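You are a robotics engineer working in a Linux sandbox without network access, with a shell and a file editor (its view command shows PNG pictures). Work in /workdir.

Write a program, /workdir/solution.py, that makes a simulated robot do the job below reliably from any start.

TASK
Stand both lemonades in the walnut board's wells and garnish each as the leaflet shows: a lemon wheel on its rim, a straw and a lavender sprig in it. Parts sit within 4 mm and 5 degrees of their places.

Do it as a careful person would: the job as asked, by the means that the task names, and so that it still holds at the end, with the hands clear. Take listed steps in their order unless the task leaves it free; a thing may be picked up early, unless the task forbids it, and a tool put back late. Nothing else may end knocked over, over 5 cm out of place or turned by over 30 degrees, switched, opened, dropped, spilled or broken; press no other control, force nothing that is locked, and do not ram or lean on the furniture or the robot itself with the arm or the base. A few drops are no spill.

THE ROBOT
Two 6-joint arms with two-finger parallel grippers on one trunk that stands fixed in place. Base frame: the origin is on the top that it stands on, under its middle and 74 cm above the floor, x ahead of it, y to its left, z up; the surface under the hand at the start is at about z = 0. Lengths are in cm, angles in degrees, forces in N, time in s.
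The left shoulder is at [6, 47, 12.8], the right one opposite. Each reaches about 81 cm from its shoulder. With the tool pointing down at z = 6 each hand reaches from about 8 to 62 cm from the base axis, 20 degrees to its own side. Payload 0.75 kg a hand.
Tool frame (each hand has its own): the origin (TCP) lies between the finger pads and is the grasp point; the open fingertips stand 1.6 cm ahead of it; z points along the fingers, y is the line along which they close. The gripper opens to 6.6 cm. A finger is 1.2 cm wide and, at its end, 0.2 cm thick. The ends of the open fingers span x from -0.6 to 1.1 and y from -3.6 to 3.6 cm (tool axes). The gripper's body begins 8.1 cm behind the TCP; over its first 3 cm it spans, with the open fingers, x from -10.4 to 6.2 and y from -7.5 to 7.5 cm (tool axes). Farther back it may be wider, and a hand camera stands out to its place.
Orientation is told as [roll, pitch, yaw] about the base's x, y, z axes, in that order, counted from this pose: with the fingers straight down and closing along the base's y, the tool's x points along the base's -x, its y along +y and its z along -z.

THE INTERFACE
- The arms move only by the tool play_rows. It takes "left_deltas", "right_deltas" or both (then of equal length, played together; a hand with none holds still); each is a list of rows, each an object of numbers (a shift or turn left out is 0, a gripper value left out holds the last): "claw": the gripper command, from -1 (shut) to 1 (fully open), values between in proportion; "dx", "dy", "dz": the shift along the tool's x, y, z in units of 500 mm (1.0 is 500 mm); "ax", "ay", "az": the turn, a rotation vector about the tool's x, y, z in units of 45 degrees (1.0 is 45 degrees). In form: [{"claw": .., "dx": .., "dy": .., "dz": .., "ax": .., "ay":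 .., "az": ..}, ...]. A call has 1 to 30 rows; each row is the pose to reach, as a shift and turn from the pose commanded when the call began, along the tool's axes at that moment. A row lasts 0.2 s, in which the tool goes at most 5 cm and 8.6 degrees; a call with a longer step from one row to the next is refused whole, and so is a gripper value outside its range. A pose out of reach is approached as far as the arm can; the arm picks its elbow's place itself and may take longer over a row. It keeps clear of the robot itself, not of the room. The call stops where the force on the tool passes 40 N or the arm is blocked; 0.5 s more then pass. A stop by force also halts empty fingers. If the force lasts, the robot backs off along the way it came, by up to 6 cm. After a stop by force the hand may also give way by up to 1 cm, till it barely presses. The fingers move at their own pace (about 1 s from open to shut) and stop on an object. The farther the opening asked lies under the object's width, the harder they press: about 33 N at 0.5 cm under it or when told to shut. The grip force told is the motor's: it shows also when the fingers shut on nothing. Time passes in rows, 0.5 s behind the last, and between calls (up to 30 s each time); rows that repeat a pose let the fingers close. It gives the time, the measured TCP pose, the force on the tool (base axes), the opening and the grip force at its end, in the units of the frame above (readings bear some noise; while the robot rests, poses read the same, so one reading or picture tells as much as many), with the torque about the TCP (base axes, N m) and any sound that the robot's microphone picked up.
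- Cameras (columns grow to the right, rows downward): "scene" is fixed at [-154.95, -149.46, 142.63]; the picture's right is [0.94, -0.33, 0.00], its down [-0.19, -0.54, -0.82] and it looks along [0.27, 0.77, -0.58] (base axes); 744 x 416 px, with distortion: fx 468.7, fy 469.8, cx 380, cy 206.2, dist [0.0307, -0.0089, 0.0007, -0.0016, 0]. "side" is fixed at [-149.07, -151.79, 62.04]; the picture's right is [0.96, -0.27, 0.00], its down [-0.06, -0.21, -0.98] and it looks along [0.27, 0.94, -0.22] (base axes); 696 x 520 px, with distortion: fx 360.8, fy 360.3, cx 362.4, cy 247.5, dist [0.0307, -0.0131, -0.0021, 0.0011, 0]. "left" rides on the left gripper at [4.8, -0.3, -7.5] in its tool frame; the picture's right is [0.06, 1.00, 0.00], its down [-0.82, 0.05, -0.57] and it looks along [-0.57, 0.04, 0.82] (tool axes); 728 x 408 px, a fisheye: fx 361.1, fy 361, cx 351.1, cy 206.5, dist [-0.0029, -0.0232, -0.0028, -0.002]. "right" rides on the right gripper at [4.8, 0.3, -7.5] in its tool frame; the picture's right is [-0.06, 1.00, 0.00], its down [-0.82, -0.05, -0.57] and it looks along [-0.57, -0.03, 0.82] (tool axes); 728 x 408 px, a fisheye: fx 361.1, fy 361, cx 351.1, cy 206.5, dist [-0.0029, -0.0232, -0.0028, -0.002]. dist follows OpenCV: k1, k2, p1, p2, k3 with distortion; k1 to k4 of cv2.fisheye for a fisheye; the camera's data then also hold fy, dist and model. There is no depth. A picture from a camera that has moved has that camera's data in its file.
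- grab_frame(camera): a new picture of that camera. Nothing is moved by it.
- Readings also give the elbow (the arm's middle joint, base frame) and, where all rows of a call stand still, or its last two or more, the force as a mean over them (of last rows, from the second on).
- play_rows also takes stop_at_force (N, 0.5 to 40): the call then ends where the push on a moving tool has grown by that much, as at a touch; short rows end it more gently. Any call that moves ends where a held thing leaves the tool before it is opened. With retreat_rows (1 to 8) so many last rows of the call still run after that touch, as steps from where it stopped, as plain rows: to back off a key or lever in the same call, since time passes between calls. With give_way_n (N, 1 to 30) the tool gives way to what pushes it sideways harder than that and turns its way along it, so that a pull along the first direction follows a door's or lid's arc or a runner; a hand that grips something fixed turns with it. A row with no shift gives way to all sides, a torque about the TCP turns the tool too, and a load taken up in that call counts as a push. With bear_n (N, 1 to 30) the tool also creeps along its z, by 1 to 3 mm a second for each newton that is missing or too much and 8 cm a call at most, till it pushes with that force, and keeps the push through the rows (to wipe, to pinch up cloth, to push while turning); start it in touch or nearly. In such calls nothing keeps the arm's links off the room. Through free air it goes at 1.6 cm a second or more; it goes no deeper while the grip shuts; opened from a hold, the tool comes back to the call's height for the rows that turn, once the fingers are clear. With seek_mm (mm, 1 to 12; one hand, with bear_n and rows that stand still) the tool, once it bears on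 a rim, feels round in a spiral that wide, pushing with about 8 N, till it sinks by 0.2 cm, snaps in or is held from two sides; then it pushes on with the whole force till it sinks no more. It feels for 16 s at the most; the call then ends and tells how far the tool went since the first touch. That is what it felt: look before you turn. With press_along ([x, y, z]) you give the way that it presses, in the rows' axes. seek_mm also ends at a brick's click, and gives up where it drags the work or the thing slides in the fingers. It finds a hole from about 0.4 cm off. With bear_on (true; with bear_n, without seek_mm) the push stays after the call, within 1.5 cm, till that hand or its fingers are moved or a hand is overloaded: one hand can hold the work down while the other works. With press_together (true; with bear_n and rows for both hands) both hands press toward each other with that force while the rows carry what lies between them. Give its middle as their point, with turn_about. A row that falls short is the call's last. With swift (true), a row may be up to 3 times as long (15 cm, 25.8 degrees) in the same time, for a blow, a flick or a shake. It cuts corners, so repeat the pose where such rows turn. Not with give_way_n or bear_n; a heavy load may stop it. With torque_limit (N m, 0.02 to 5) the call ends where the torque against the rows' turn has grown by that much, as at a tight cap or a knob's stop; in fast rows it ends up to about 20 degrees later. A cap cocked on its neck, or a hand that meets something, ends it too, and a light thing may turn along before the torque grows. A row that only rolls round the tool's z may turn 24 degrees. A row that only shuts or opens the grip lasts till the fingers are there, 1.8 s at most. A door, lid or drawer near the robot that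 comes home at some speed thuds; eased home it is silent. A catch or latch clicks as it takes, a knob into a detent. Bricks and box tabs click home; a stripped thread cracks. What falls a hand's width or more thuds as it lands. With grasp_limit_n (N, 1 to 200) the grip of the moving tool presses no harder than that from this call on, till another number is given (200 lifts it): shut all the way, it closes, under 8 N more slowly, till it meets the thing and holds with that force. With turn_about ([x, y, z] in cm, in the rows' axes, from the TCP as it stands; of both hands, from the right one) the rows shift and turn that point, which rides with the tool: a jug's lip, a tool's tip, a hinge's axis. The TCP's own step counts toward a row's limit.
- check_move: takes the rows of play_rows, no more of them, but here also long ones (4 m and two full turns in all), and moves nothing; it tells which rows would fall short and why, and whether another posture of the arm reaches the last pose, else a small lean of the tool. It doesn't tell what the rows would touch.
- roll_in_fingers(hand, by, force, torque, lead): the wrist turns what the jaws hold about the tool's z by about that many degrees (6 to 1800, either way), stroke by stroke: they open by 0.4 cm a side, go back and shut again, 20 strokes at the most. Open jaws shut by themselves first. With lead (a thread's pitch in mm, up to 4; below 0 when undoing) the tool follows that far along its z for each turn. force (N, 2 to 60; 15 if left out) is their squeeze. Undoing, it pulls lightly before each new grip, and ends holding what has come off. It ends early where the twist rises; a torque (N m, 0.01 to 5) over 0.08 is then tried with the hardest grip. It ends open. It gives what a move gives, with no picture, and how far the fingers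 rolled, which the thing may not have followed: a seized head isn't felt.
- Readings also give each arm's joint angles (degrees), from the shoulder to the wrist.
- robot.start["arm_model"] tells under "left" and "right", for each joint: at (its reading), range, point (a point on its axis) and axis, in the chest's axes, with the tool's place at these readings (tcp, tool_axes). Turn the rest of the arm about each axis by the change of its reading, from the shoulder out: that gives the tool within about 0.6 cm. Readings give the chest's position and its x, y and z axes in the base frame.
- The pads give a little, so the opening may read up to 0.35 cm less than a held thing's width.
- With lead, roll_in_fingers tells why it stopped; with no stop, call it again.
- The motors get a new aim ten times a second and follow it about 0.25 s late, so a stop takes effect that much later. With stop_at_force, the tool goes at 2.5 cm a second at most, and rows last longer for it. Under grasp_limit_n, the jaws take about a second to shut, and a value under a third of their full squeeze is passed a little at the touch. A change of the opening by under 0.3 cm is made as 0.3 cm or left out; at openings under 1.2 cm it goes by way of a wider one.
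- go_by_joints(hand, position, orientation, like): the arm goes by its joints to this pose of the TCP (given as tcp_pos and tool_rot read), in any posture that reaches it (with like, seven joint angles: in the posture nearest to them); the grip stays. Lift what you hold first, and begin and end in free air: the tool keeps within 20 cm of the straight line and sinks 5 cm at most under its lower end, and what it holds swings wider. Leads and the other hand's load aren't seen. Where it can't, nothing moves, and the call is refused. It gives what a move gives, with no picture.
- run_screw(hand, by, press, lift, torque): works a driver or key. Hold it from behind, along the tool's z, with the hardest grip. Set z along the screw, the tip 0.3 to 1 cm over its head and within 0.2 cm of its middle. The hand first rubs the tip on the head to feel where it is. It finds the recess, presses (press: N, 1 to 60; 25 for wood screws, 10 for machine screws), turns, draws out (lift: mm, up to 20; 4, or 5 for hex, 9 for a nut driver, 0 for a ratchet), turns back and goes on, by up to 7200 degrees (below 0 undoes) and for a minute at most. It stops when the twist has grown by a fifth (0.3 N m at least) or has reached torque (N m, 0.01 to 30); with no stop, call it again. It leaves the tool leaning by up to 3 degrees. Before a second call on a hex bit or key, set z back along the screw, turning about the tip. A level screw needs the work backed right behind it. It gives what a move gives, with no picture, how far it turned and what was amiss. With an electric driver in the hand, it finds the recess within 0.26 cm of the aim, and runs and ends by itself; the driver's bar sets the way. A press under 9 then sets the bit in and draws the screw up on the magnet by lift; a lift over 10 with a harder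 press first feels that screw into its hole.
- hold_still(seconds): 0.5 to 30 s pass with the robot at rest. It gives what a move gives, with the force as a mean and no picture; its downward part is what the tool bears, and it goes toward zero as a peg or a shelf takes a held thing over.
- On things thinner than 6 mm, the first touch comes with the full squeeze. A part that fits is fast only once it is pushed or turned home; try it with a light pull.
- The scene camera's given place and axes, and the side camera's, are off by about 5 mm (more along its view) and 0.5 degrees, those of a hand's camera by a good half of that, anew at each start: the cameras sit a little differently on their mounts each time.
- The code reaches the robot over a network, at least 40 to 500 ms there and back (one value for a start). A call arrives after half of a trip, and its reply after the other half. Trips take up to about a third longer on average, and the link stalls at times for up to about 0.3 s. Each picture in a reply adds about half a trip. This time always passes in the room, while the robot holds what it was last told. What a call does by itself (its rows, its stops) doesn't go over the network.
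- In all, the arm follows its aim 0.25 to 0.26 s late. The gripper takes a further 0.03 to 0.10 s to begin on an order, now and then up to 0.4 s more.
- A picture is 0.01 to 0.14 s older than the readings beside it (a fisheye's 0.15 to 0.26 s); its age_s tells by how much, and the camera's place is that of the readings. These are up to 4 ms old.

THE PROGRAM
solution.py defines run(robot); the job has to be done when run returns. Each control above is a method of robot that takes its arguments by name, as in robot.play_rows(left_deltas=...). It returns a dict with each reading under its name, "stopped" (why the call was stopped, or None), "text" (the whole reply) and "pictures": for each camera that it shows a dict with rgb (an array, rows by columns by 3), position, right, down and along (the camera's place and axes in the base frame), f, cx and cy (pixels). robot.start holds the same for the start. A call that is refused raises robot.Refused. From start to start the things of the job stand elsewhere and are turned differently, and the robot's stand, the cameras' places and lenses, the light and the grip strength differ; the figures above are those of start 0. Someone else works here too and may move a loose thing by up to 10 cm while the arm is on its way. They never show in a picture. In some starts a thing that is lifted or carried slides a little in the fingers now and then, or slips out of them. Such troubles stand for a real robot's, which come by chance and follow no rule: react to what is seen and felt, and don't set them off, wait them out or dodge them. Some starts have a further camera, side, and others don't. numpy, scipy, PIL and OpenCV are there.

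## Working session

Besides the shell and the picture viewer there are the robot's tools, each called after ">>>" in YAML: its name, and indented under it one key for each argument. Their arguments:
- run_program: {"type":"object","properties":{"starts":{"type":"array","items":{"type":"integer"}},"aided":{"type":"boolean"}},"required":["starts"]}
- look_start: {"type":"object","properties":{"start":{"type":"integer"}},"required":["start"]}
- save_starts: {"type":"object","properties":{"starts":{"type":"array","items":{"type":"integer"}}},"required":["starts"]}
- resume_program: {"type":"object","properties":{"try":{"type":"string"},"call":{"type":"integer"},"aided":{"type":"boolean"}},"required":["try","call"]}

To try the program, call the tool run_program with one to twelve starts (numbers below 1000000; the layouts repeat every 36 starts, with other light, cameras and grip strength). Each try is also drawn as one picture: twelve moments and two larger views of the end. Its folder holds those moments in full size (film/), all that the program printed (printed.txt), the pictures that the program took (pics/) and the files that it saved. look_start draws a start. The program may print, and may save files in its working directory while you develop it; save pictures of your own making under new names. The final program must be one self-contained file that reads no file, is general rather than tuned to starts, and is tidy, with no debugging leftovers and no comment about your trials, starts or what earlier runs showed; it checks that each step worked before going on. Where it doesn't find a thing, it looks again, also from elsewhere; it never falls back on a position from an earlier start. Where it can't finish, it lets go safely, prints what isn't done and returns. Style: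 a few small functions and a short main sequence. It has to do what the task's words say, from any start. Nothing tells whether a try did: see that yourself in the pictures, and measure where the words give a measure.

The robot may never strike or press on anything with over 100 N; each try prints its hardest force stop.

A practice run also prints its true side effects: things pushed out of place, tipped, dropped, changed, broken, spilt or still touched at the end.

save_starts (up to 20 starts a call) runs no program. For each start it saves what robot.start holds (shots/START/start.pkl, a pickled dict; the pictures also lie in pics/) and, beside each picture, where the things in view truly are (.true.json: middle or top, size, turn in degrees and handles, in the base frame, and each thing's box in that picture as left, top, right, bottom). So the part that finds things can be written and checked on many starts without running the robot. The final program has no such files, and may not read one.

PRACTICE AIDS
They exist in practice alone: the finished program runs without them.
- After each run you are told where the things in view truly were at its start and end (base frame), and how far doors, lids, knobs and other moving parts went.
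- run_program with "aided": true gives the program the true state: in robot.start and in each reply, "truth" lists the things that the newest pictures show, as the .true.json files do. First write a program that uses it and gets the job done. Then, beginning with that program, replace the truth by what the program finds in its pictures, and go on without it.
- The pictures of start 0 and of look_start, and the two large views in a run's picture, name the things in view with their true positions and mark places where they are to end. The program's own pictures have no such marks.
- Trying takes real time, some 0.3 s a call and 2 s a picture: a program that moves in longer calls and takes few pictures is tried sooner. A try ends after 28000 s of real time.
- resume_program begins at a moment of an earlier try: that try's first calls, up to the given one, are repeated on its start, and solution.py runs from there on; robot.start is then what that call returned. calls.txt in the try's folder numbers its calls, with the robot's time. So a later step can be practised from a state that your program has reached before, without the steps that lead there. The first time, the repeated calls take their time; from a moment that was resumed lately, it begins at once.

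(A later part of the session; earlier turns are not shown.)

```bash
cd /workdir; cat src/a_geom.py src/b_view.py
```

```text
"""Two garnished lemonades on the walnut board.

Both arms first calibrate themselves on the board with their hand cameras. The left arm then
stands the glasses in the wells, the right arm sets the lemon wheels and the straws, and the left
arm adds the lavender. Every step is aimed by sight and checked afterwards.

Lengths are in cm and angles in degrees. A pose is [x, y, z, yaw, pitch, tilt] of the TCP: the
fingers point down, lean by pitch toward the heading yaw, and by tilt to its left.
"""
from collections import Counter
from copy import copy
from itertools import product
from types import SimpleNamespace

import cv2
import numpy as np
from scipy.ndimage import gaussian_filter, gaussian_filter1d, map_coordinates, maximum_filter1d
from scipy.optimize import least_squares
from scipy.spatial.transform import Rotation

X, Y, Z = np.eye(3)
DOWN = np.diag([-1.0, 1.0, -1.0])
SIDE = {"left": 1, "right": -1}
UPPER_ARM, FOREARM, HAND, KINK = 30.594, 30.0, 19.97, 11.31
JOINT_LOW = np.array([-170, -100, 16, -165, 22, -168])
JOINT_HIGH = np.array([170, 66, 165, 165, 122, 168])
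OPEN = 6.6
FRICTION = np.array([0.17, 0.5, 0.5, 0.15, 0.13, 0.15])  # half of each joint's dead band


class Trouble(Exception):
    """A step cannot be done as planned."""


class Missing(Trouble):
    """A thing is not where it ought to be."""


# ---------------------------------------------------------------- geometry

def unit(v):
    return v / (np.linalg.norm(v, axis=-1, keepdims=True) + 1e-12)


def dot(a, b):
    return np.sum(a * b, -1)


def turn(vector):
    """Rotation matrices for rotation vectors in degrees."""
    return Rotation.from_rotvec(np.radians(vector)).as_matrix()


def turned_by(R):
    return np.degrees(Rotation.from_matrix(R).as_rotvec())


def about(axis, angle):
    """Rotation matrices for turns about a unit axis."""
    angle, K = np.radians(angle), np.cross(np.eye(3), axis)
    return np.eye(3) + np.multiply.outer(np.sin(angle), K) + np.multiply.outer(1 - np.cos(angle), K @ K)


def swing(a, b):
    """The least turn from one unit vector to another."""
    return turn(unit(np.cross(a, b)) * angle_between(a, b))


def angle_between(a, b):
    return np.degrees(np.arctan2(np.linalg.norm(np.cross(a, b), axis=-1), dot(a, b)))


def heading(angle):
    return about(Z, angle) @ X


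def bearing(v):
    return np.degrees(np.arctan2(v[..., 1], v[..., 0]))


def wrap(angle, middle=0.0, period=360.0):
    return (angle - middle + period / 2) % period - period / 2 + middle


def ring(n):
    return heading(np.arange(n) * 360.0 / n)


def axes_of(pose):
    """The tool's axes at a pose, as columns."""
    return about(Z, pose[..., 3]) @ about(Y, -pose[..., 4]) @ about(X, pose[..., 5]) @ DOWN


def pose_of(hand, p, R):
    yaw, pitch, tilt = Rotation.from_matrix(R @ DOWN).as_euler("ZYX", degrees=True).T
    return np.concatenate([p, np.stack([wrap(yaw, -65 * SIDE[hand]), -pitch, tilt], -1)], -1)


def shifted(poses, by):
    return poses + np.concatenate([by, 0 * by], -1)


def backed(poses, distance):
    """Poses drawn back along the fingers."""
    return shifted(poses, -distance * axes_of(poses)[..., 2])


def shoulder(hand):
    return np.array([6.0, 47.0 * SIDE[hand], 12.8])


def forward(hand, q):
    """TCP, tool axes, elbow and wrist for joint angles."""
    s, (q1, q2, q3, q4, q5, q6) = SIDE[hand], np.moveaxis(q, -1, 0)
    waist = about(Z, -s * q1)
    elbow = shoulder(hand) + UPPER_ARM * (waist @ about(Y, q2 + KINK))[..., 2]
    fore = waist @ about(Y, q2 + q3)
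    wrist = elbow + FOREARM * fore[..., 2]
    R = fore @ about(Z, -s * q4) @ about(Y, q5) @ about(Z, -s * q6)
    return wrist + HAND * R[..., 2], R, elbow, wrist


def inverse(hand, p, R):
    """Joint angles for a TCP and tool axes; out of reach, the elbow comes out past its limit."""
    s, w = SIDE[hand], p - HAND * R[..., 2] - shoulder(hand)
    d = np.linalg.norm(w, axis=-1)
    lean = np.degrees(np.arccos(w[..., 2] / d))
    up, down = (np.degrees(np.arccos(np.clip((a * a + d * d - b * b) / (2 * a * d), -1, 1)))
                for a, b in ((UPPER_ARM, FOREARM), (FOREARM, UPPER_ARM)))
    fore = about(Z, bearing(w)) @ about(Y, lean + down)
    W = np.swapaxes(fore, -1, -2) @ R
    q4 = np.degrees(np.arctan2(W[..., 1, 2], W[..., 0, 2]))
    q5 = np.degrees(np.arccos(np.clip(W[..., 2, 2], -1, 1)))
    q6 = np.degrees(np.arctan2(W[..., 2, 1], -W[..., 2, 0]))
    return np.stack([-s * bearing(w), lean - up - KINK, up + down + KINK, -s * q4, q5, -s * q6], -1)


class Camera:
    """A fisheye picture and where it was taken from."""

    def __init__(self, picture, p, R):
        self.picture, self.p, self.R = picture, p, R
        self.focal = np.array([picture["f"], picture["fy"]])
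        self.middle = np.array([picture["cx"], picture["cy"]])
        self.size = np.array(picture["rgb"].shape[1::-1])

    def stretch(self, angle):
        return np.polyval(np.r_[self.picture["dist"][::-1], 1], np.minimum(angle, 1.25) ** 2)

    def pixels(self, points):
        v = (points - self.p) @ self.R
        angle = np.arctan2(np.hypot(v[..., 0], v[..., 1]), v[..., 2])
        return unit(v[..., :2]) * (angle * self.stretch(angle))[..., None] * self.focal + self.middle

    def rays(self, pixels):
        m = (pixels - self.middle) / self.focal
        angle = radius = np.linalg.norm(m, axis=-1, keepdims=True)
        for _ in range(8):
            angle = radius / self.stretch(angle)
        return np.concatenate([unit(m) * np.sin(angle), np.cos(angle)], -1) @ self.R.T

    def holds(self, pixels, margin=3):
        return np.all((pixels > margin) & (pixels < self.size - 1 - margin), -1)


# ---------------------------------------------------------------- pictures

# A finger in tool axes, y counted from its pad: the edges that the hand's camera sees, and its hull.
FINGER_EDGES = np.array([[1.71, 2.17, -2.78], [0.86, 0.03, 1.70], [-0.13, -0.01, 1.58], [-2.42, 0.64, -4.70]])
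FINGER_HULL = np.vstack([FINGER_EDGES, [[2.3, 2.7, -5.0], [2.15, 2.65, -3.5], [2.15, 0.6, -3.5], [1.8, 3.2, -6.5],
                                        [-2.9, 0.7, -6.2], [-2.0, 3.4, -7.0], [1.5, 0.6, -7.0]]])
# Hues as ranges of log(red / green) and of log(green / blue) in white light.
HUES = {"walnut": (0.12, 0.55, 0.05, 0.5), "lemon": (-0.1, 0.25, 0.55, 3.0), "copper": (0.32, 0.9, 0.3, 1.3),
        "drink": (0.18, 1.0, -1.0, -0.15), "bloom": (-0.05, 0.32, -1.0, -0.15), "leaf": (-0.6, -0.03, 0.08, 0.9)}


def finger_points(points, gap):
    """Points of both fingers at an opening."""
    return ((points + Y * gap / 2) * np.array([[[1, 1, 1]], [[1, -1, 1]]])).reshape(-1, 3)


def sample(image, pixels):
    return map_coordinates(image, [pixels[..., 1], pixels[..., 0]], order=1, mode="nearest")


class View(Camera):
    """A hand camera's picture with its colour maps and the part of it that the fingers leave free."""

    def __init__(self, picture, tool, mount, gap):
        super().__init__(picture, *mount)
        hidden = np.zeros(self.size[::-1], np.uint8)
        for hull in finger_points(FINGER_HULL, gap).reshape(2, -1, 3):
            pixels = self.pixels(np.linspace(hull[:, None], hull[None], 5).reshape(-1, 3))
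            cv2.fillConvexPoly(hidden, cv2.convexHull(pixels.astype(np.int32)), 1)
        self.free = 1 - cv2.dilate(hidden, np.ones((7, 7)))
        self.tool, self.gap, self.p, self.R = tool, gap, tool[0] + tool[1] @ mount[0], tool[1] @ mount[1]
        rgb = picture["rgb"].astype(np.float32) + 6
        grey = (rgb.min(2) > 80) & (rgb.max(2) < np.minimum(255, 1.35 * rgb.min(2)))
        if grey.sum() > 500:
            rgb /= np.median(rgb[grey] / rgb[grey].mean(1, keepdims=True), 0)
        red, green, blue = np.log(cv2.GaussianBlur(rgb, (0, 0), 0.7)).transpose(2, 0, 1)
        self.maps = {"light": np.log(rgb.mean(2)), "blue": rgb[..., 2] / 255,
                     "red": red - green, "yellow": green - blue, "warm": red - blue}

    def at(self, name, pixels):
        if name not in self.maps:
            red, yellow, limits = self.maps["red"], self.maps["yellow"], HUES[name]
            inside = np.min([red - limits[0], limits[1] - red, yellow - limits[2], limits[3] - yellow], 0)
            self.maps[name] = np.clip(0.5 + inside / 0.1, 0, 1)
        return sample(self.maps[name], pixels)

    def shows(self, pixels):
        return self.holds(pixels) & (sample(self.free, pixels) > 0)

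    def moved(self, change):
        """This view with the camera shifted and turned about the TCP."""
        other, D, (p, R) = copy(self), turn(change[3:]), self.tool
        other.tool, other.p, other.R = (p + change[:3], D @ R), p + change[:3] + D @ (self.p - p), D @ self.R
        return other


def probe(view, thing, curve, steps):
    """Look across one curve of a thing's outline.

    Gives, for its points in view: where they are, how their pixels move across the curve with them,
    the curve's normals in the picture, and how much each step along these looks like the edge.
    """
    points, along, outward, response = curve
    points = thing.place(points)
    shown = view.shows(view.pixels(points))
    points, along, outward = points[shown], along[shown] @ thing.R.T, outward[shown] @ thing.R.T
    pixels = view.pixels(points)
    slopes = (view.pixels(points[:, None] + 0.01 * np.eye(3)) - pixels[:, None]) / 0.01
    normals = unit(np.einsum("ni,nij->nj", along, slopes))[:, ::-1] * [1, -1]
    normals *= np.sign(np.einsum("ni,nij,nj->n", outward, slopes, normals))[:, None]
    slopes = dot(slopes, normals[:, None])

    def spots(offset):
        return pixels[:, None] + (steps + offset)[..., None] * normals[:, None]

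    strength = response(lambda name, d=0: view.at(name, spots(d)), np.linalg.norm(slopes, axis=1, keepdims=True))
    return points, slopes, normals, np.maximum(strength, 0) * view.shows(spots(0))


def find_edges(view, thing, reach):
    """Seek a thing's outline in a picture, within reach of where it ought to be.

    Gives the outline's points in view, their slopes, how many pixels outward their edges lie
    (nan where there is none), and the number of each point's curve.
    """
    steps = np.linspace(-1, 1, 49) * max(2.5, reach * view.focal[0] / np.linalg.norm(thing.p - view.p))
    parts = [probe(view, thing, curve, steps) for curve in thing.outline(thing.local(view.p))]
    points, slopes, normals, strength = map(np.concatenate, zip(*parts))
    strength = gaussian_filter1d(strength, max(0.5, 0.4 / (steps[1] - steps[0])), axis=1)
    crests = np.sqrt(np.minimum(strength, 4)) * (strength > 1) * (strength == maximum_filter1d(strength, 3, axis=1))
    crests[:, [0, -1]] = 0
    shifts = (np.linspace(0, 1, 9)[:, None, None] * ring(32)[:, :2]).reshape(-1, 2)
    index = np.rint((normals @ shifts.T + 1) * 24).astype(int)
    votes = np.take_along_axis(gaussian_filter1d(crests, 2.5, axis=1), index, 1).sum(0) * (1 - 0.3 * dot(shifts, shifts))
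    crests *= np.exp(-((np.arange(49) - index[:, [np.argmax(votes)]]) / 14) ** 2)
    gaps = np.where(crests.max(1) > 0.05, steps[np.argmax(crests, 1)], np.nan)
    return points, slopes, gaps, np.repeat(range(len(parts)), [len(part[0]) for part in parts])


def spread(shift, angle):
    """How far something may be off its pose: along x, y and z, then about them."""
    return np.r_[np.broadcast_to(shift, 3), np.broadcast_to(angle, 3)] + 1e-4


FIXED, STRAY = spread(0, 0), spread(0.15, 0.25)  # a view to go by, and one from another posture


def measure(views, things, spreads, reaches=(0.8, 0.4, 0.15, 0.08)):
    """Shift and turn views and things, within their spreads, till the outlines lie on the pictures' edges.

    The result has the moved views and things, their covariance, and for each view and thing how many
    points of the outline are in view (shown) and how many lie on an edge (hits).
    """
    n, spreads = len(views), np.concatenate(spreads)
    x = np.zeros(len(spreads))
    for reach in reaches:
        moved = [item.moved(change) for item, change in zip([*views, *things], x.reshape(-1, 6))]
        rows, notes = [], []
        for i, j in product(range(n), range(n, len(moved))):
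            points, slopes, gaps, curves = find_edges(moved[i], moved[j], reach)
            row = np.zeros((len(points), len(moved), 6))
            for k, centre, sign in ((i, moved[i].tool[0], -1), (j, moved[j].p, 1)):
                row[:, k] = sign * np.c_[slopes, np.radians(np.cross(points - centre, slopes))]
            pair, scale = i * len(things) + j - n, np.linalg.norm(slopes, axis=1)
            rows.append(row.reshape(len(points), len(x)))
            notes.append(np.c_[gaps, np.hypot(0.4, moved[j].FUZZ * scale), 0.2 * reach * scale, 10 * pair + curves])
        gaps, error, slack, curves = np.vstack(notes).T
        found, pairs = ~np.isnan(gaps), (curves // 10).astype(int)
        step, covariance, misses = solve(np.vstack(rows)[found], gaps[found], error[found], slack[found],
                                         curves[found], x, spreads)
        x = x + step
    moved = [item.moved(change) for item, change in zip([*views, *things], x.reshape(-1, 6))]
    shown, hits = (np.bincount(chosen, minlength=n * len(things)).reshape(n, -1)
                   for chosen in (pairs, pairs[found][np.abs(misses) < 2 * error[found]]))
    return SimpleNamespace(views=moved[:n], things=moved[n:], covariance=covariance, shown=shown, hits=hits)


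def quality(fit, thing=0, views=slice(None)):
    """About the share of a thing's outline that a measurement found in some of its views."""
    return fit.hits[views, thing].sum() / (fit.shown[views, thing].sum() + 30)


def solve(slopes, gaps, error, slack, curves, x, spreads):
    """One robust step of measure. Blur and glare may make each curve as a whole seem a little wider or thinner."""
    member = curves[:, None] == np.unique(curves)
    A, prior = np.c_[slopes, member], np.r_[spreads, np.full(member.shape[1], 0.5)] ** -2
    x, misses = np.pad(x, (0, member.shape[1])), np.zeros(len(gaps))
    trust = 1 / (error ** 2 * np.maximum(1, member @ member.sum(0) / 20))
    for _ in range(6):
        weight = trust / (1 + (misses / np.maximum(error, slack)) ** 2) ** 1.5
        covariance = np.linalg.inv(A.T * weight @ A + np.diag(prior))
        step = covariance @ (A.T @ (weight * gaps) - prior * x)
        misses = gaps - A @ step
    return step[:len(spreads)], covariance[:len(spreads), :len(spreads)], misses


def grid(low, high, step):
    return np.stack(np.meshgrid(*(np.arange(a, b, step) for a, b in zip(low, high)), indexing="ij"), -1)


def peaks(score, cells, count, apart):
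    """The best cells of a score, no two of them close together."""
    score, cells, best = score.ravel().copy(), cells.reshape(score.size, -1), []
    while len(best) < count and score.max() > 0:
        best.append(cells[np.argmax(score)])
        score[np.linalg.norm(cells[:, :2] - best[-1][:2], axis=1) < apart] = 0
    return best
```

```bash
cd /workdir; cat src/c_things.py src/d_arm.py
```

```text
# ---------------------------------------------------------------- things
# An outline is a list of curves: points, tangents, outward normals, and a function that tells how much a
# spot looks like that edge (1 and more: enough). It gets at(map, pixels outward) and the pixels to a cm.

def rise(at, name, offset=0.0):
    """How much a map grows outward."""
    return at(name, offset + 0.8) - at(name, offset - 0.8)


def trough(at, name, half):
    """How much lower a map is in a stripe of some half width than on both sides of it."""
    return np.minimum(rise(at, name, half), -rise(at, name, -half))


def prism(eye, rim, normals, up, low, high, count=5):
    """The outline of a prism as an eye sees it."""
    facing, parts = dot(eye - rim, normals) > 0, []
    for height, out in ((low, -up), (high, up)):
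        edge = facing != (dot(eye - height * up, out) > 0)
        parts.append((rim[edge] + height * up, np.cross(up, normals[edge]), np.where(facing[:, None], out, normals)[edge]))
    for i in np.flatnonzero(facing != np.roll(facing, 1)):
        parts.append(line(rim[i] + low * up, rim[i] + high * up, normals[i], count))
    return joined(parts)


def line(a, b, outward, count):
    return np.linspace(a, b, count + 2)[1:-1], np.tile(b - a, (count, 1)), np.tile(outward, (count, 1))


def joined(parts):
    return tuple(map(np.concatenate, zip(*parts)))


def column(low, high, radius, step):
    """Balls [x, y, z, radius] along the z axis."""
    heights = np.linspace(low + radius, high - radius, int(np.ceil((high - low - 2 * radius) / step)) + 1)
    return np.c_[np.outer(heights, Z), np.full(len(heights), radius)]


class Thing:
    """A thing at a pose. Its p is the point by which it is gripped, GRIP above the origin of its shape.

    To find it: its HUE shows over the heights CORE, with RADIUS; at the start p is REST high, it is turned
    like one of TURNS and known to within SPREAD. A picture of it should show its MARKS. BALLS fill it.
    To take it: the HAND leans by one of PITCHES, comes from one of SPINS, squeezes with FORCE to one of the
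    GAPS and lifts it by LIFT. To set it: SEAT is the place of its origin (outward, back, up) from the middle
    of a glass's foot; it halts at STAGES off that place, and is let go DROP above it.
    """
    GRIP, FUZZ, TURNS, SPINS, LOOSE = 0.0, 0.025, [np.eye(3)], np.arange(0, 360, 6), spread(0.6, 3)

    def __init__(self, p, R):
        self.p, self.R = p, R

    def place(self, points):
        return self.p + (points - self.GRIP * Z) @ self.R.T

    def local(self, points):
        return (points - self.p) @ self.R + self.GRIP * Z

    def moved(self, change):
        return type(self)(self.p + change[:3], turn(change[3:]) @ self.R)

    def carried(self, p, R):
        return type(self)(p + R @ self.p, R @ self.R)

    def seen_from(self, p, R):
        return type(self)(R.T @ (self.p - p), R.T @ self.R)

    def balls(self):
        return self.place(self.BALLS[:, :3]), self.BALLS[:, 3]

    def marks(self):
        return self.MARKS

    def stand(self):
        """What it stands in at the start, as [x, y, radius, bottom, top]."""
        return np.r_[self.p[:2], 0, 0, 0]

    def slumped(self, glass):
        """Other poses in which it may come to rest at a glass."""
        return []


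class Fingers(Thing):
    """The open fingers, in tool axes."""

    def outline(self, eye):
        edges = zip(FINGER_EDGES, FINGER_EDGES[1:], (X, -Y, -Y), (14, 6, 16))
        curve = map(finger_points, joined(line(*edge) for edge in edges), (OPEN, 0, 0))
        return [(*curve, lambda at, cm: 18 * rise(at, "blue") * (at("blue", -4) < 0.35))]


class Board(Thing):
    """The board, with its x toward the left well."""
    HALF, CORNER, TOP, FLOOR, WELLS, WELL_RADIUS = np.array([12.5, 6.0]), 2.58, 1.7, 0.8, np.outer([6, -6], X), 2.73
    BALLS = np.array([[x, y, -1.3, 3.0] for x in np.linspace(-9.8, 9.8, 6) for y in (-3.3, 0, 3.3)])
    MARKS = np.array([[x, y, 1.7] for x in (-12, 0, 12) for y in (-5.5, 5.5)])

    def rim(self, count):
        points = ring(count)[:, :2] * self.HALF
        points /= np.abs(points / self.HALF).max(1, keepdims=True)
        core = np.clip(points, self.CORNER - self.HALF, self.HALF - self.CORNER)
        normals = np.c_[unit(points - core), np.zeros(count)]
        return np.c_[core, np.zeros(count)] + self.CORNER * normals, normals

    def outline(self, eye):
        def edge(at, cm):
            wood = np.maximum(at("warm", -2.5), at("warm", -4.5)) - at("warm", 3) > 0.1
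            return 22 * rise(at, "blue") * wood * (at("blue", 3) > 0.25)

        def well_edge(at, cm):
            return 11 * rise(at, "light") * (at("red", 2.5) > 0.1) * (at("red", -4) > 0.1) * (at("yellow", -4) > 0)

        curves = [(*prism(eye, *self.rim(140), Z, 0, self.TOP, 1), edge)]
        for well in self.WELLS:
            far = ring(40)[dot(ring(40), unit(well - eye)) > 0.15]
            curves.append((well + self.TOP * Z + self.WELL_RADIUS * far, np.cross(Z, far), far, well_edge))
        return curves


class Glass(Thing):
    NAME, HUE, CORE, RADIUS, REST = "glass", "drink", (6, 11), 2.0, 11.5
    GRIP, HEIGHT, LEVEL, RIM = 11.5, 15.0, 11.15, 2.8
    BALLS, SPREAD = column(0, 15, 2.9, 2), spread((1, 1, 0.3), 0.2)
    MARKS = np.vstack([np.outer([0.5, 7], Z), 2.8 * ring(4) + 15 * Z])
    HAND, PITCHES, FORCE, GAPS, LIFT = "left", (30, 22, 38, 46), 30, (5.1, 6.0), 3.0
    SEAT, STAGES, DROP = (0, 0, 0), [(0, 0, 3.2), (0, 0, 1.2), (0, 0, 0.35)], -0.1

    def outline(self, eye):
        def rim(at, cm):
            return 7 * trough(at, "light", np.maximum(0.8, 0.09 * cm))

        def wall(at, cm):
            return 16 * rise(at, "yellow") * (at("yellow", -2) < 0.1)

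        points, along, outward = prism(eye, 2.6 * ring(36), ring(36), Z, 0, self.LEVEL, 14)
        points[:, :2] *= np.interp(points[:, 2:], [0, 10.5, self.LEVEL], [2.47, 2.7, 2.5]) / 2.6
        return [(self.HEIGHT * Z + self.RIM * ring(60), np.cross(Z, ring(60)), ring(60), rim), (points, along, outward, wall)]


class Wheel(Thing):
    """A lemon wheel about its middle, with y across its faces and the slit downward."""
    NAME, HUE, CORE, RADIUS, REST = "lemon wheel", "lemon", (0.6, 2.2), 0.8, 4.9
    GRIP, TURNS, SPINS, LOOSE = 1.7, about(Z, np.array([-60, 0, 60])), np.array([0, 180]), spread(0.6, 0.8)
    BALLS = np.array([[2 * np.cos(a), 0, 2 * np.sin(a), 0.5] for a in np.radians(np.arange(0, 360, 20))])
    SPREAD, MARKS = spread((1, 1, 0.3), (0.5, 0.5, 20)), np.array([[2.4, 0, 0], [-2.4, 0, 0], [0, 0, -2], [0, 0, 0]])
    HAND, PITCHES, FORCE, GAPS, LIFT = "right", (35, 28, 42, 20, 50, 10), 5, (0.35, 0.9), 4.5
    SEAT, STAGES, DROP = (2.8, 0, 14.6), [(0, 0, 5), (0, 0, 3.3), (0, 0, 0.5)], -0.05

    def stand(self):
        return np.r_[(self.p + 3.3 * self.R[:, 0] * np.sign(self.R[0, 0]))[:2], 4.8, 0, 3.6]

    def outline(self, eye):
        def edge(at, cm):
            return -7 * rise(at, "yellow") * (at("yellow", -2) > 0.4) * (at("red", -2) < 0.35)

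        normals = ring(60)[:, [0, 2, 1]]
        curve = prism(eye, 2.5 * normals, normals, Y, -0.35, 0.35)
        curves = [(*(part[(np.abs(curve[0][:, 0]) > 0.6) | (curve[0][:, 2] > 0)] for part in curve), edge)]
        if abs(unit(eye)[1]) > 0.5:
            face = 0.35 * np.sign(eye[1]) * Y
            curves.append((*joined(line(face + [0.2 * s, 0, -1.9], face + [0.2 * s, 0, 0.2], -s * X, 7) for s in (1, -1)), edge))
        return curves


class Stick(Thing):
    """A thing that stays upright on its foot only if it is let go plumb, to within LEAN."""
    PITCHES, DROP = (55, 48, 62, 40), 0.25

    def shaft(self):
        """The part that shows its direction best."""
        return self

    def sunk(self):
        """How much of its length is hidden in the drink, or in what it stands in."""
        foot = self.place(0 * Z)[2]
        return np.clip(((12.2 if foot > 1.4 else 7) - foot) / self.R[2, 2], 0, 12)

    def marks(self):
        return self.MARKS[self.MARKS[:, 2] >= self.sunk()]

    def slumped(self, glass):
        foot = self.place(0 * Z)
        axes = unit(glass.place(2.3 * ring(12) + glass.HEIGHT * Z) - foot)
        return [type(self)(foot + self.GRIP * axis, swing(self.R[:, 2], axis) @ self.R) for axis in axes]


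class Straw(Stick):
    NAME, HUE, CORE, RADIUS, REST = "straw", "copper", (7, 19.5), 0.3, 18.9
    GRIP, LENGTH, LEAN = 18.3, 20.0, 0.25
    BALLS, SPREAD, MARKS = column(0, 20, 0.45, 1), spread((1, 1, 0.3), 0.7), np.outer([0, 4, 8, 11, 14, 17], Z)
    HAND, FORCE, GAPS, LIFT = "right", 12, (0.45, 1.0), 6.5
    SEAT, STAGES = (-0.6, 0.8, 1.2), [(-1.5, 2, 16.5), (0, 0, 1.5)]

    def stand(self):
        return np.r_[self.p[:2], 4, 0, 5]

    def outline(self, eye):
        def edge(at, cm):
            return -8 * rise(at, "warm") * (at("red", -np.maximum(1.5, 0.15 * cm)) > 0.22)

        return [(*prism(eye, 0.4 * ring(16), ring(16), Z, self.sunk(), self.LENGTH, 40), edge)]


class Sprig(Stick):
    NAME, HUE, CORE, RADIUS, REST = "lavender sprig", "bloom", (20.3, 21.9), 0.4, 20.5
    GRIP, LENGTH, LEAN, FUZZ = 21.6, 23.0, 0.13, 0.08
    TURNS = about(Z, np.arange(0, 360, 60)) @ about(Y, 23)
    BALLS, SPREAD = np.vstack([column(0, 17.7, 0.3, 1), column(17.7, 23, 0.6, 1)]), spread((1, 1, 0.3), (3, 3, 25))
    MARKS = np.outer([0, 2, 7, 11, 15, 17, 19], Z)
    HAND, FORCE, GAPS, LIFT = "left", 3, (0.7, 1.4), 9.5
    SEAT, STAGES = (-0.6, -0.8, 1.25), [(-1.5, -2, 16.5), (0, 0, 1.5)]

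    def shaft(self):
        return Stem(self.p, self.R)

    def stand(self):
        return np.r_[self.place(4.9 * Z)[:2], 2.8, 0, 7]

    def outline(self, eye):
        def head(at, cm):
            inside = np.mean([at("yellow", d * cm) for d in (-0.4, -0.2, 0, 0.2, 0.4)], 0)
            return 9 * (np.minimum(at("yellow", -0.75 * cm), at("yellow", 0.75 * cm)) - inside) * (inside < -0.08)

        def stem(at, cm):
            core = np.mean([at("leaf", d * cm) for d in (-0.24, -0.12, -0.06, 0, 0, 0.06, 0.12, 0.24)], 0)
            return 5 * core * (1 - np.minimum(at("leaf", -1.2 * cm), at("leaf", 1.2 * cm))) * (
                1 + np.clip(trough(at, "light", np.maximum(0.8, 0.12 * cm)), 0, 0.3))

        def end(at, cm):
            return 7 * (at("yellow", 0.25 * cm) - at("yellow", -0.25 * cm)) * (at("yellow", -0.25 * cm) < -0.1)

        side = unit(np.cross(Z, eye))
        ends = joined(line(z * Z - 0.3 * side, z * Z + 0.3 * side, s * Z, 3) for z, s in ((17.7, -1), (22.8, 1)))
        return [(*line(17.8 * Z, 22.6 * Z, side, 20), head), (*line(self.sunk() * Z, 17.6 * Z, side, 44), stem), (*ends, end)]


class Stem(Sprig):
    FUZZ = 0.01

    def outline(self, eye):
        def stem(at, cm):
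            half = np.maximum(0.8, 0.1 * cm)
            dark, green = np.maximum([trough(at, "light", half), trough(at, "red", half + 0.5)], 0)
            return 10 * dark * (at("red") < 0) + 40 * green

        return [(*line(0.2 * Z, 17.5 * Z, unit(np.cross(Z, eye)), 100), stem)]


KINDS = Glass, Wheel, Straw, Sprig


def varied(views, point, count):
    """Some of the views, near to a point and from directions that differ."""
    sights = np.array([view.p - point for view in views]).reshape(-1, 3)
    apart, chosen = np.ones(len(views)), []
    for _ in range(min(count, len(views))):
        chosen.append(np.argmax(apart / np.linalg.norm(sights, axis=1)))
        apart = np.minimum(apart, np.linalg.norm(unit(sights) - unit(sights[chosen[-1]]), axis=1))
    return [views[i] for i in chosen]


def spot(kind, views, low, high):
    """Things of a kind that stand between two corners, the surest first: where the views agree on their hue."""
    cells = grid(low, high, 0.4)
    heights = kind.REST - kind.GRIP + np.linspace(*kind.CORE, 5)
    points = np.dstack([cells, np.zeros(cells.shape[:2])])[:, :, None] + np.outer(heights, Z)
    votes = count = 0
    for view in views:
        pixels = view.pixels(points)
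        shown = view.shows(pixels)
        votes, count = votes + np.mean(view.at(kind.HUE, pixels) * shown, -1), count + shown.mean(-1)
    score = gaussian_filter(np.maximum(votes / (count + 0.8) - 0.3, 0), kind.RADIUS / 0.8) - 0.02
    fits = []
    for cell in peaks(score, cells, 6, 4):
        p = np.r_[cell, kind.REST]
        near = varied([view for view in views if view.shows(view.pixels(p[None]))[0]], p, 6)
        if len(near) > 1:
            spreads = [STRAY] * len(near) + [kind.SPREAD]
            tries = [measure(near, [kind(p, R)], spreads, (1.5, 0.8, 0.4)) for R in kind.TURNS]
            fits.append(measure(near, max(tries, key=lambda fit: fit.hits.sum()).things, spreads))
    return sorted(fits, key=quality, reverse=True)


def spot_board(view, count=3):
    """Likely poses of the board: a walnut patch of its shape on bright ground."""
    cells = grid((-10, -45), (50, 45), 0.5)
    pixels = view.pixels(np.dstack([cells, np.full(cells.shape[:2], 1.2)]))
    wood, shown = view.at("walnut", pixels), view.shows(pixels)
    bright = (view.at("blue", pixels) > 0.4) * (view.at("red", pixels) < 0.1)
    scores, turns = [], about(Z, np.arange(0, 180, 6))
    for R in turns:
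        local = np.abs(grid((-17, -17), (17.1, 17.1), 0.5) @ R[:2, :2])
        inner, outer = (np.all(local < Board.HALF + margin, -1) * 1.0 for margin in (0, 3))
        scores.append(sum(cv2.filter2D(image * shown, -1, kernel, borderType=cv2.BORDER_CONSTANT) for image, kernel in
                          ((wood - 0.3 - 0.5 * bright, inner), (0.3 * bright - wood, outer - inner))))
    places = np.dstack([cells, np.argmax(scores, 0)])
    return [Board(np.r_[x, y, 0], turns[int(i)]) for x, y, i in peaks(np.max(scores, 0), places, count, 5)]


# ---------------------------------------------------------------- arms

# The hand as balls [x, y, z, radius] in tool axes; the fingers' y is counted from the pad.
FINGER_BALLS = np.array([[0.3, 0.1, 1.1, 0.55], [0.3, 0.4, 0.1, 0.75], [0.2, 0.9, -1.2, 1.0], [0.8, 1.4, -2.7, 1.2],
                         [-0.9, 1.4, -2.7, 1.2], [1.0, 1.6, -4.6, 1.4], [-1.5, 1.6, -4.6, 1.4], [0.6, 2.0, -6.8, 1.8],
                         [-1.5, 2.0, -6.8, 1.8]])
BODY_BALLS = np.array([[-0.4, y, -10.6, 3.0] for y in (-5.2, -1.8, 1.8, 5.2)] + [
    [5.0, 0, -8.3, 1.6], [-8.0, 0, -10.6, 3.0], [-4.5, 0, -11.5, 2.6], [0, 0, -14.5, 4.0], [0, 0, -20, 3.6]])
# Prior spreads of an arm's calibration: six joint offsets, a shift, and a turn of the camera.
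CALIBRATION_SPREAD = np.array([1.5, 1.2, 1.2, 3.5, 1.8, 3.5, 0.35, 0.35, 0.25, 0.2, 0.2, 0.2])


class Arm:
    """One arm: where it truly is, what its camera sees, and how to move it against its joints' friction."""

    def __init__(self, robot, hand):
        self.robot, self.hand = robot, hand
        self.calibration, self.slack = np.zeros(12), np.zeros(6)
        self.held = None  # in tool axes
        self.origin = None  # the poses after and before lifting it
        self.read(robot.start)
        p, R = forward(hand, self.q)[:2]
        self.picture = robot.start["pictures"][hand]
        eye, axes = self.given_eye(self.picture)
        self.given_mount = self.mount = R.T @ (eye - p), R.T @ axes

    @staticmethod
    def given_eye(picture):
        axes = np.array([picture["right"], picture["down"], picture["along"]], float).T
        return np.array(picture["position"], float), Rotation.from_matrix(axes).as_matrix()

    def read(self, reply):
        R = Rotation.from_euler("xyz", reply[self.hand + "_tool_rot"], degrees=True).as_matrix() @ DOWN
        self.q = inverse(self.hand, np.array(reply[self.hand + "_tcp_pos"], float), R)
        self.gap, self.reply = reply[self.hand + "_finger_gap"], reply

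    def true_tool(self, q, calibration=None):
        calibration = self.calibration if calibration is None else calibration
        p, R = forward(self.hand, q + calibration[:6])[:2]
        return p + calibration[6:9], R

    def true_mount(self, calibration=None):
        D = turn((self.calibration if calibration is None else calibration)[9:])
        return 1.6 * Z + D @ (self.mount[0] - 1.6 * Z), D @ self.mount[1]

    @property
    def tool(self):
        return self.true_tool(self.q)

    @property
    def pose(self):
        return pose_of(self.hand, *self.tool)

    def joints(self, poses):
        """The readings at which the tool truly has these poses."""
        return inverse(self.hand, poses[..., :3] - self.calibration[6:9], axes_of(poses)) - self.calibration[:6]

    def view_of(self, picture, gap):
        eye, axes = self.given_eye(picture)
        R = axes @ self.given_mount[1].T
        q = inverse(self.hand, eye - R @ self.given_mount[0], R)
        view = View(picture, self.true_tool(q), self.true_mount(), gap)
        view.q = q
        return view

    def look(self):
        self.wait(0.5)
        return self.view_of(self.robot.grab_frame(camera=self.hand)["pictures"][self.hand], self.gap)

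    def wait(self, seconds):
        self.read(self.robot.hold_still(seconds=seconds))

    def balls(self, poses, empty=False):
        """Centres and radii of balls that fill the arm, the hand and its load (or the open hand) at some poses."""
        load, sizes = self.held.balls() if self.held and not empty else (np.zeros((0, 3)), [])
        local = np.vstack([finger_points(FINGER_BALLS[:, :3], OPEN if empty else self.gap), BODY_BALLS[:, :3], load])
        hand = poses[..., None, :3] + local @ np.swapaxes(axes_of(poses), -1, -2)
        elbow, wrist = forward(self.hand, self.joints(poses))[2:]
        links = [shoulder(self.hand) + t * (elbow - shoulder(self.hand)) for t in (0.55, 0.7, 0.85, 1)]
        links += [elbow + t * (wrist - elbow) for t in (0.2, 0.4, 0.6, 0.8)]
        radii = np.r_[np.tile(FINGER_BALLS[:, 3], 2), BODY_BALLS[:, 3], sizes, [3.2] * 8]
        return np.concatenate([hand, np.stack(links, -2)], -2), radii

    def play(self, poses, **options):
        """Play rows through some poses. Each joint is led by its friction's dead band, and eased at the end."""
        slack, last, aims = self.slack, self.q, [self.q + FRICTION * self.slack]
        for q in self.joints(poses):
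            slack, last = np.clip(slack + (q - last) / 0.05, -1, 1), q
            aims.append(q + FRICTION * slack)
        aims = np.array(aims + [aims[-1], last])
        elbow, wrist = forward(self.hand, aims)[2:]
        aims[:, 1] -= 0.02 * np.linalg.norm((wrist - shoulder(self.hand))[:, :2], axis=1)
        aims[:, 2] -= 0.017 * np.linalg.norm((wrist - elbow)[:, :2], axis=1)
        p, R = forward(self.hand, aims)[:2]
        rows = np.c_[(p[1:] - p[0]) @ R[0] / 50, turned_by(R[0].T @ R[1:]) / 45]
        rows = [dict(zip(("dx", "dy", "dz", "ax", "ay", "az"), row)) for row in rows.tolist()]
        self.read(self.robot.play_rows(**{self.hand + "_deltas": rows}, **options))
        self.slack = np.clip(0.4 * (last - self.q) / FRICTION, -1, 1)
        if self.held and self.gap < self.held.GAPS[0]:
            name, self.held = self.held.NAME, None
            raise Missing(f"the {name} has slipped out of the fingers")
        if self.reply["stopped"]:
            raise Trouble(f"the {self.hand} arm was stopped: {self.reply['stopped']}")

    def move(self, *corners, step=2.5, **options):
        """Go straight from corner to corner."""
        poses = polyline([self.pose, *corners], step, 2 * step)[1:]
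        for part in np.array_split(poses, int(np.ceil(len(poses) / 27))):
            self.play(part, **options)

    def settle(self, goal, within=0.1, lean=0.5, tries=6, step=1.0, run_up=()):
        """Move to a pose and correct, by way of a run-up, till the readings agree with it. Tells if they do."""
        for again in range(tries):
            self.move(*run_up[:again], goal, step=step)
            p, R = self.tool
            miss = turned_by(R @ axes_of(goal).T)
            if np.all(np.abs(p - goal[:3]) < within) and np.hypot(*miss[:2]) < lean and abs(miss[2]) < 0.8:
                return True
        return False

    def grip(self, gap, force=None):
        limit = {"grasp_limit_n": force} if force else {}
        rows = [{"claw": float(np.clip(2 * gap / OPEN - 1, -1, 1))}] * 4
        self.read(self.robot.play_rows(**{self.hand + "_deltas": rows}, **limit))


def polyline(corners, step, turn_step):
    """Poses along straight lines between corners, evenly spaced."""
    poses = [corners[0]]
    for a, b in zip(corners, corners[1:]):
        n = max(np.linalg.norm((b - a)[:3]) / step, turning(a, b) / turn_step, 1)
        poses += list(np.linspace(a, b, int(np.ceil(n)) + 1)[1:])
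    return np.array(poses)


def turning(a, b):
    """An upper bound on the angle through which the tool turns from pose a to pose b."""
    yaw, pitch, tilt = np.moveaxis(np.abs(b - a)[..., 3:], -1, 0)
    lean = np.sin(np.radians(np.maximum(np.abs(a[..., 4]), np.abs(b[..., 4]))))
    return np.sqrt(yaw ** 2 + pitch ** 2 + tilt ** 2 + 2 * yaw * tilt * lean)


def fit_mount(arm, views):
    """Find where the camera sits on the hand, from the open fingers' edges in the mean of some pictures."""
    picture = dict(views[0].picture, rgb=np.mean([view.picture["rgb"] for view in views], 0))
    view = View(picture, (np.zeros(3), np.eye(3)), arm.given_mount, OPEN)
    view.free[:] = 1
    fit = measure([view], [Fingers(np.zeros(3), np.eye(3))], [spread(0.25, 0.3), FIXED], (0.6, 0.3, 0.15, 0.07, 0.04))
    if fit.hits.sum() > 0.6 * fit.shown.sum():
        arm.mount = fit.views[0].p, fit.views[0].R


def sight_board(view, guesses):
    """Measure a view's camera against the board; None if the board is near none of the guesses.

    Gives the guess, and a function that tells how badly a camera pose and a board go with the picture.
    """
    fits = [measure([view], [guess], [spread(2, 3), FIXED], (2, 1.2, 0.6, 0.3, 0.2)) for guess in guesses]
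    fit = max(fits, key=lambda fit: fit.hits.sum() ** 2 / (fit.shown.sum() + 1), default=None)
    if not fit or fit.hits.sum() < max(70, 0.6 * fit.shown.sum()):
        return None
    seen, guess = fit.views[0], fit.things[0]
    whiten = np.linalg.inv(np.linalg.cholesky(fit.covariance[:6, :6] + np.diag(spread(0.1, 0.2) ** 2)))

    def misfit(p, R, board):
        D, lever = guess.R @ board.R.T @ R @ seen.R.T, seen.tool[0] - seen.p
        return whiten @ np.r_[guess.place(board.local(p)) - seen.p + D @ lever - lever, turned_by(D)]

    return guess, misfit


def calibrate(arms, sightings, board):
    """Fit both arms' calibrations and the board's pose to all sightings (arm, readings, misfit) of the board."""
    def board_at(x):
        return board.moved(np.r_[x[:2], 0, 0, 0, x[2]])

    def misfits(x):
        rows = [x[3:] / np.tile(CALIBRATION_SPREAD, len(arms))]
        for arm, q, misfit in sightings:
            calibration = x[3:].reshape(-1, 12)[arms.index(arm)]
            (p, R), (eye, axes) = arm.true_tool(q, calibration), arm.true_mount(calibration)
            row = misfit(p + R @ eye, R @ axes, board_at(x))
            rows.append(row / (1 + row @ row / 40) ** 0.25)
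        return np.concatenate(rows)

    x = least_squares(misfits, np.concatenate([np.zeros(3)] + [arm.calibration for arm in arms]), max_nfev=12).x
    for arm, calibration in zip(arms, x[3:].reshape(-1, 12)):
        arm.calibration = calibration
    return board_at(x)
```

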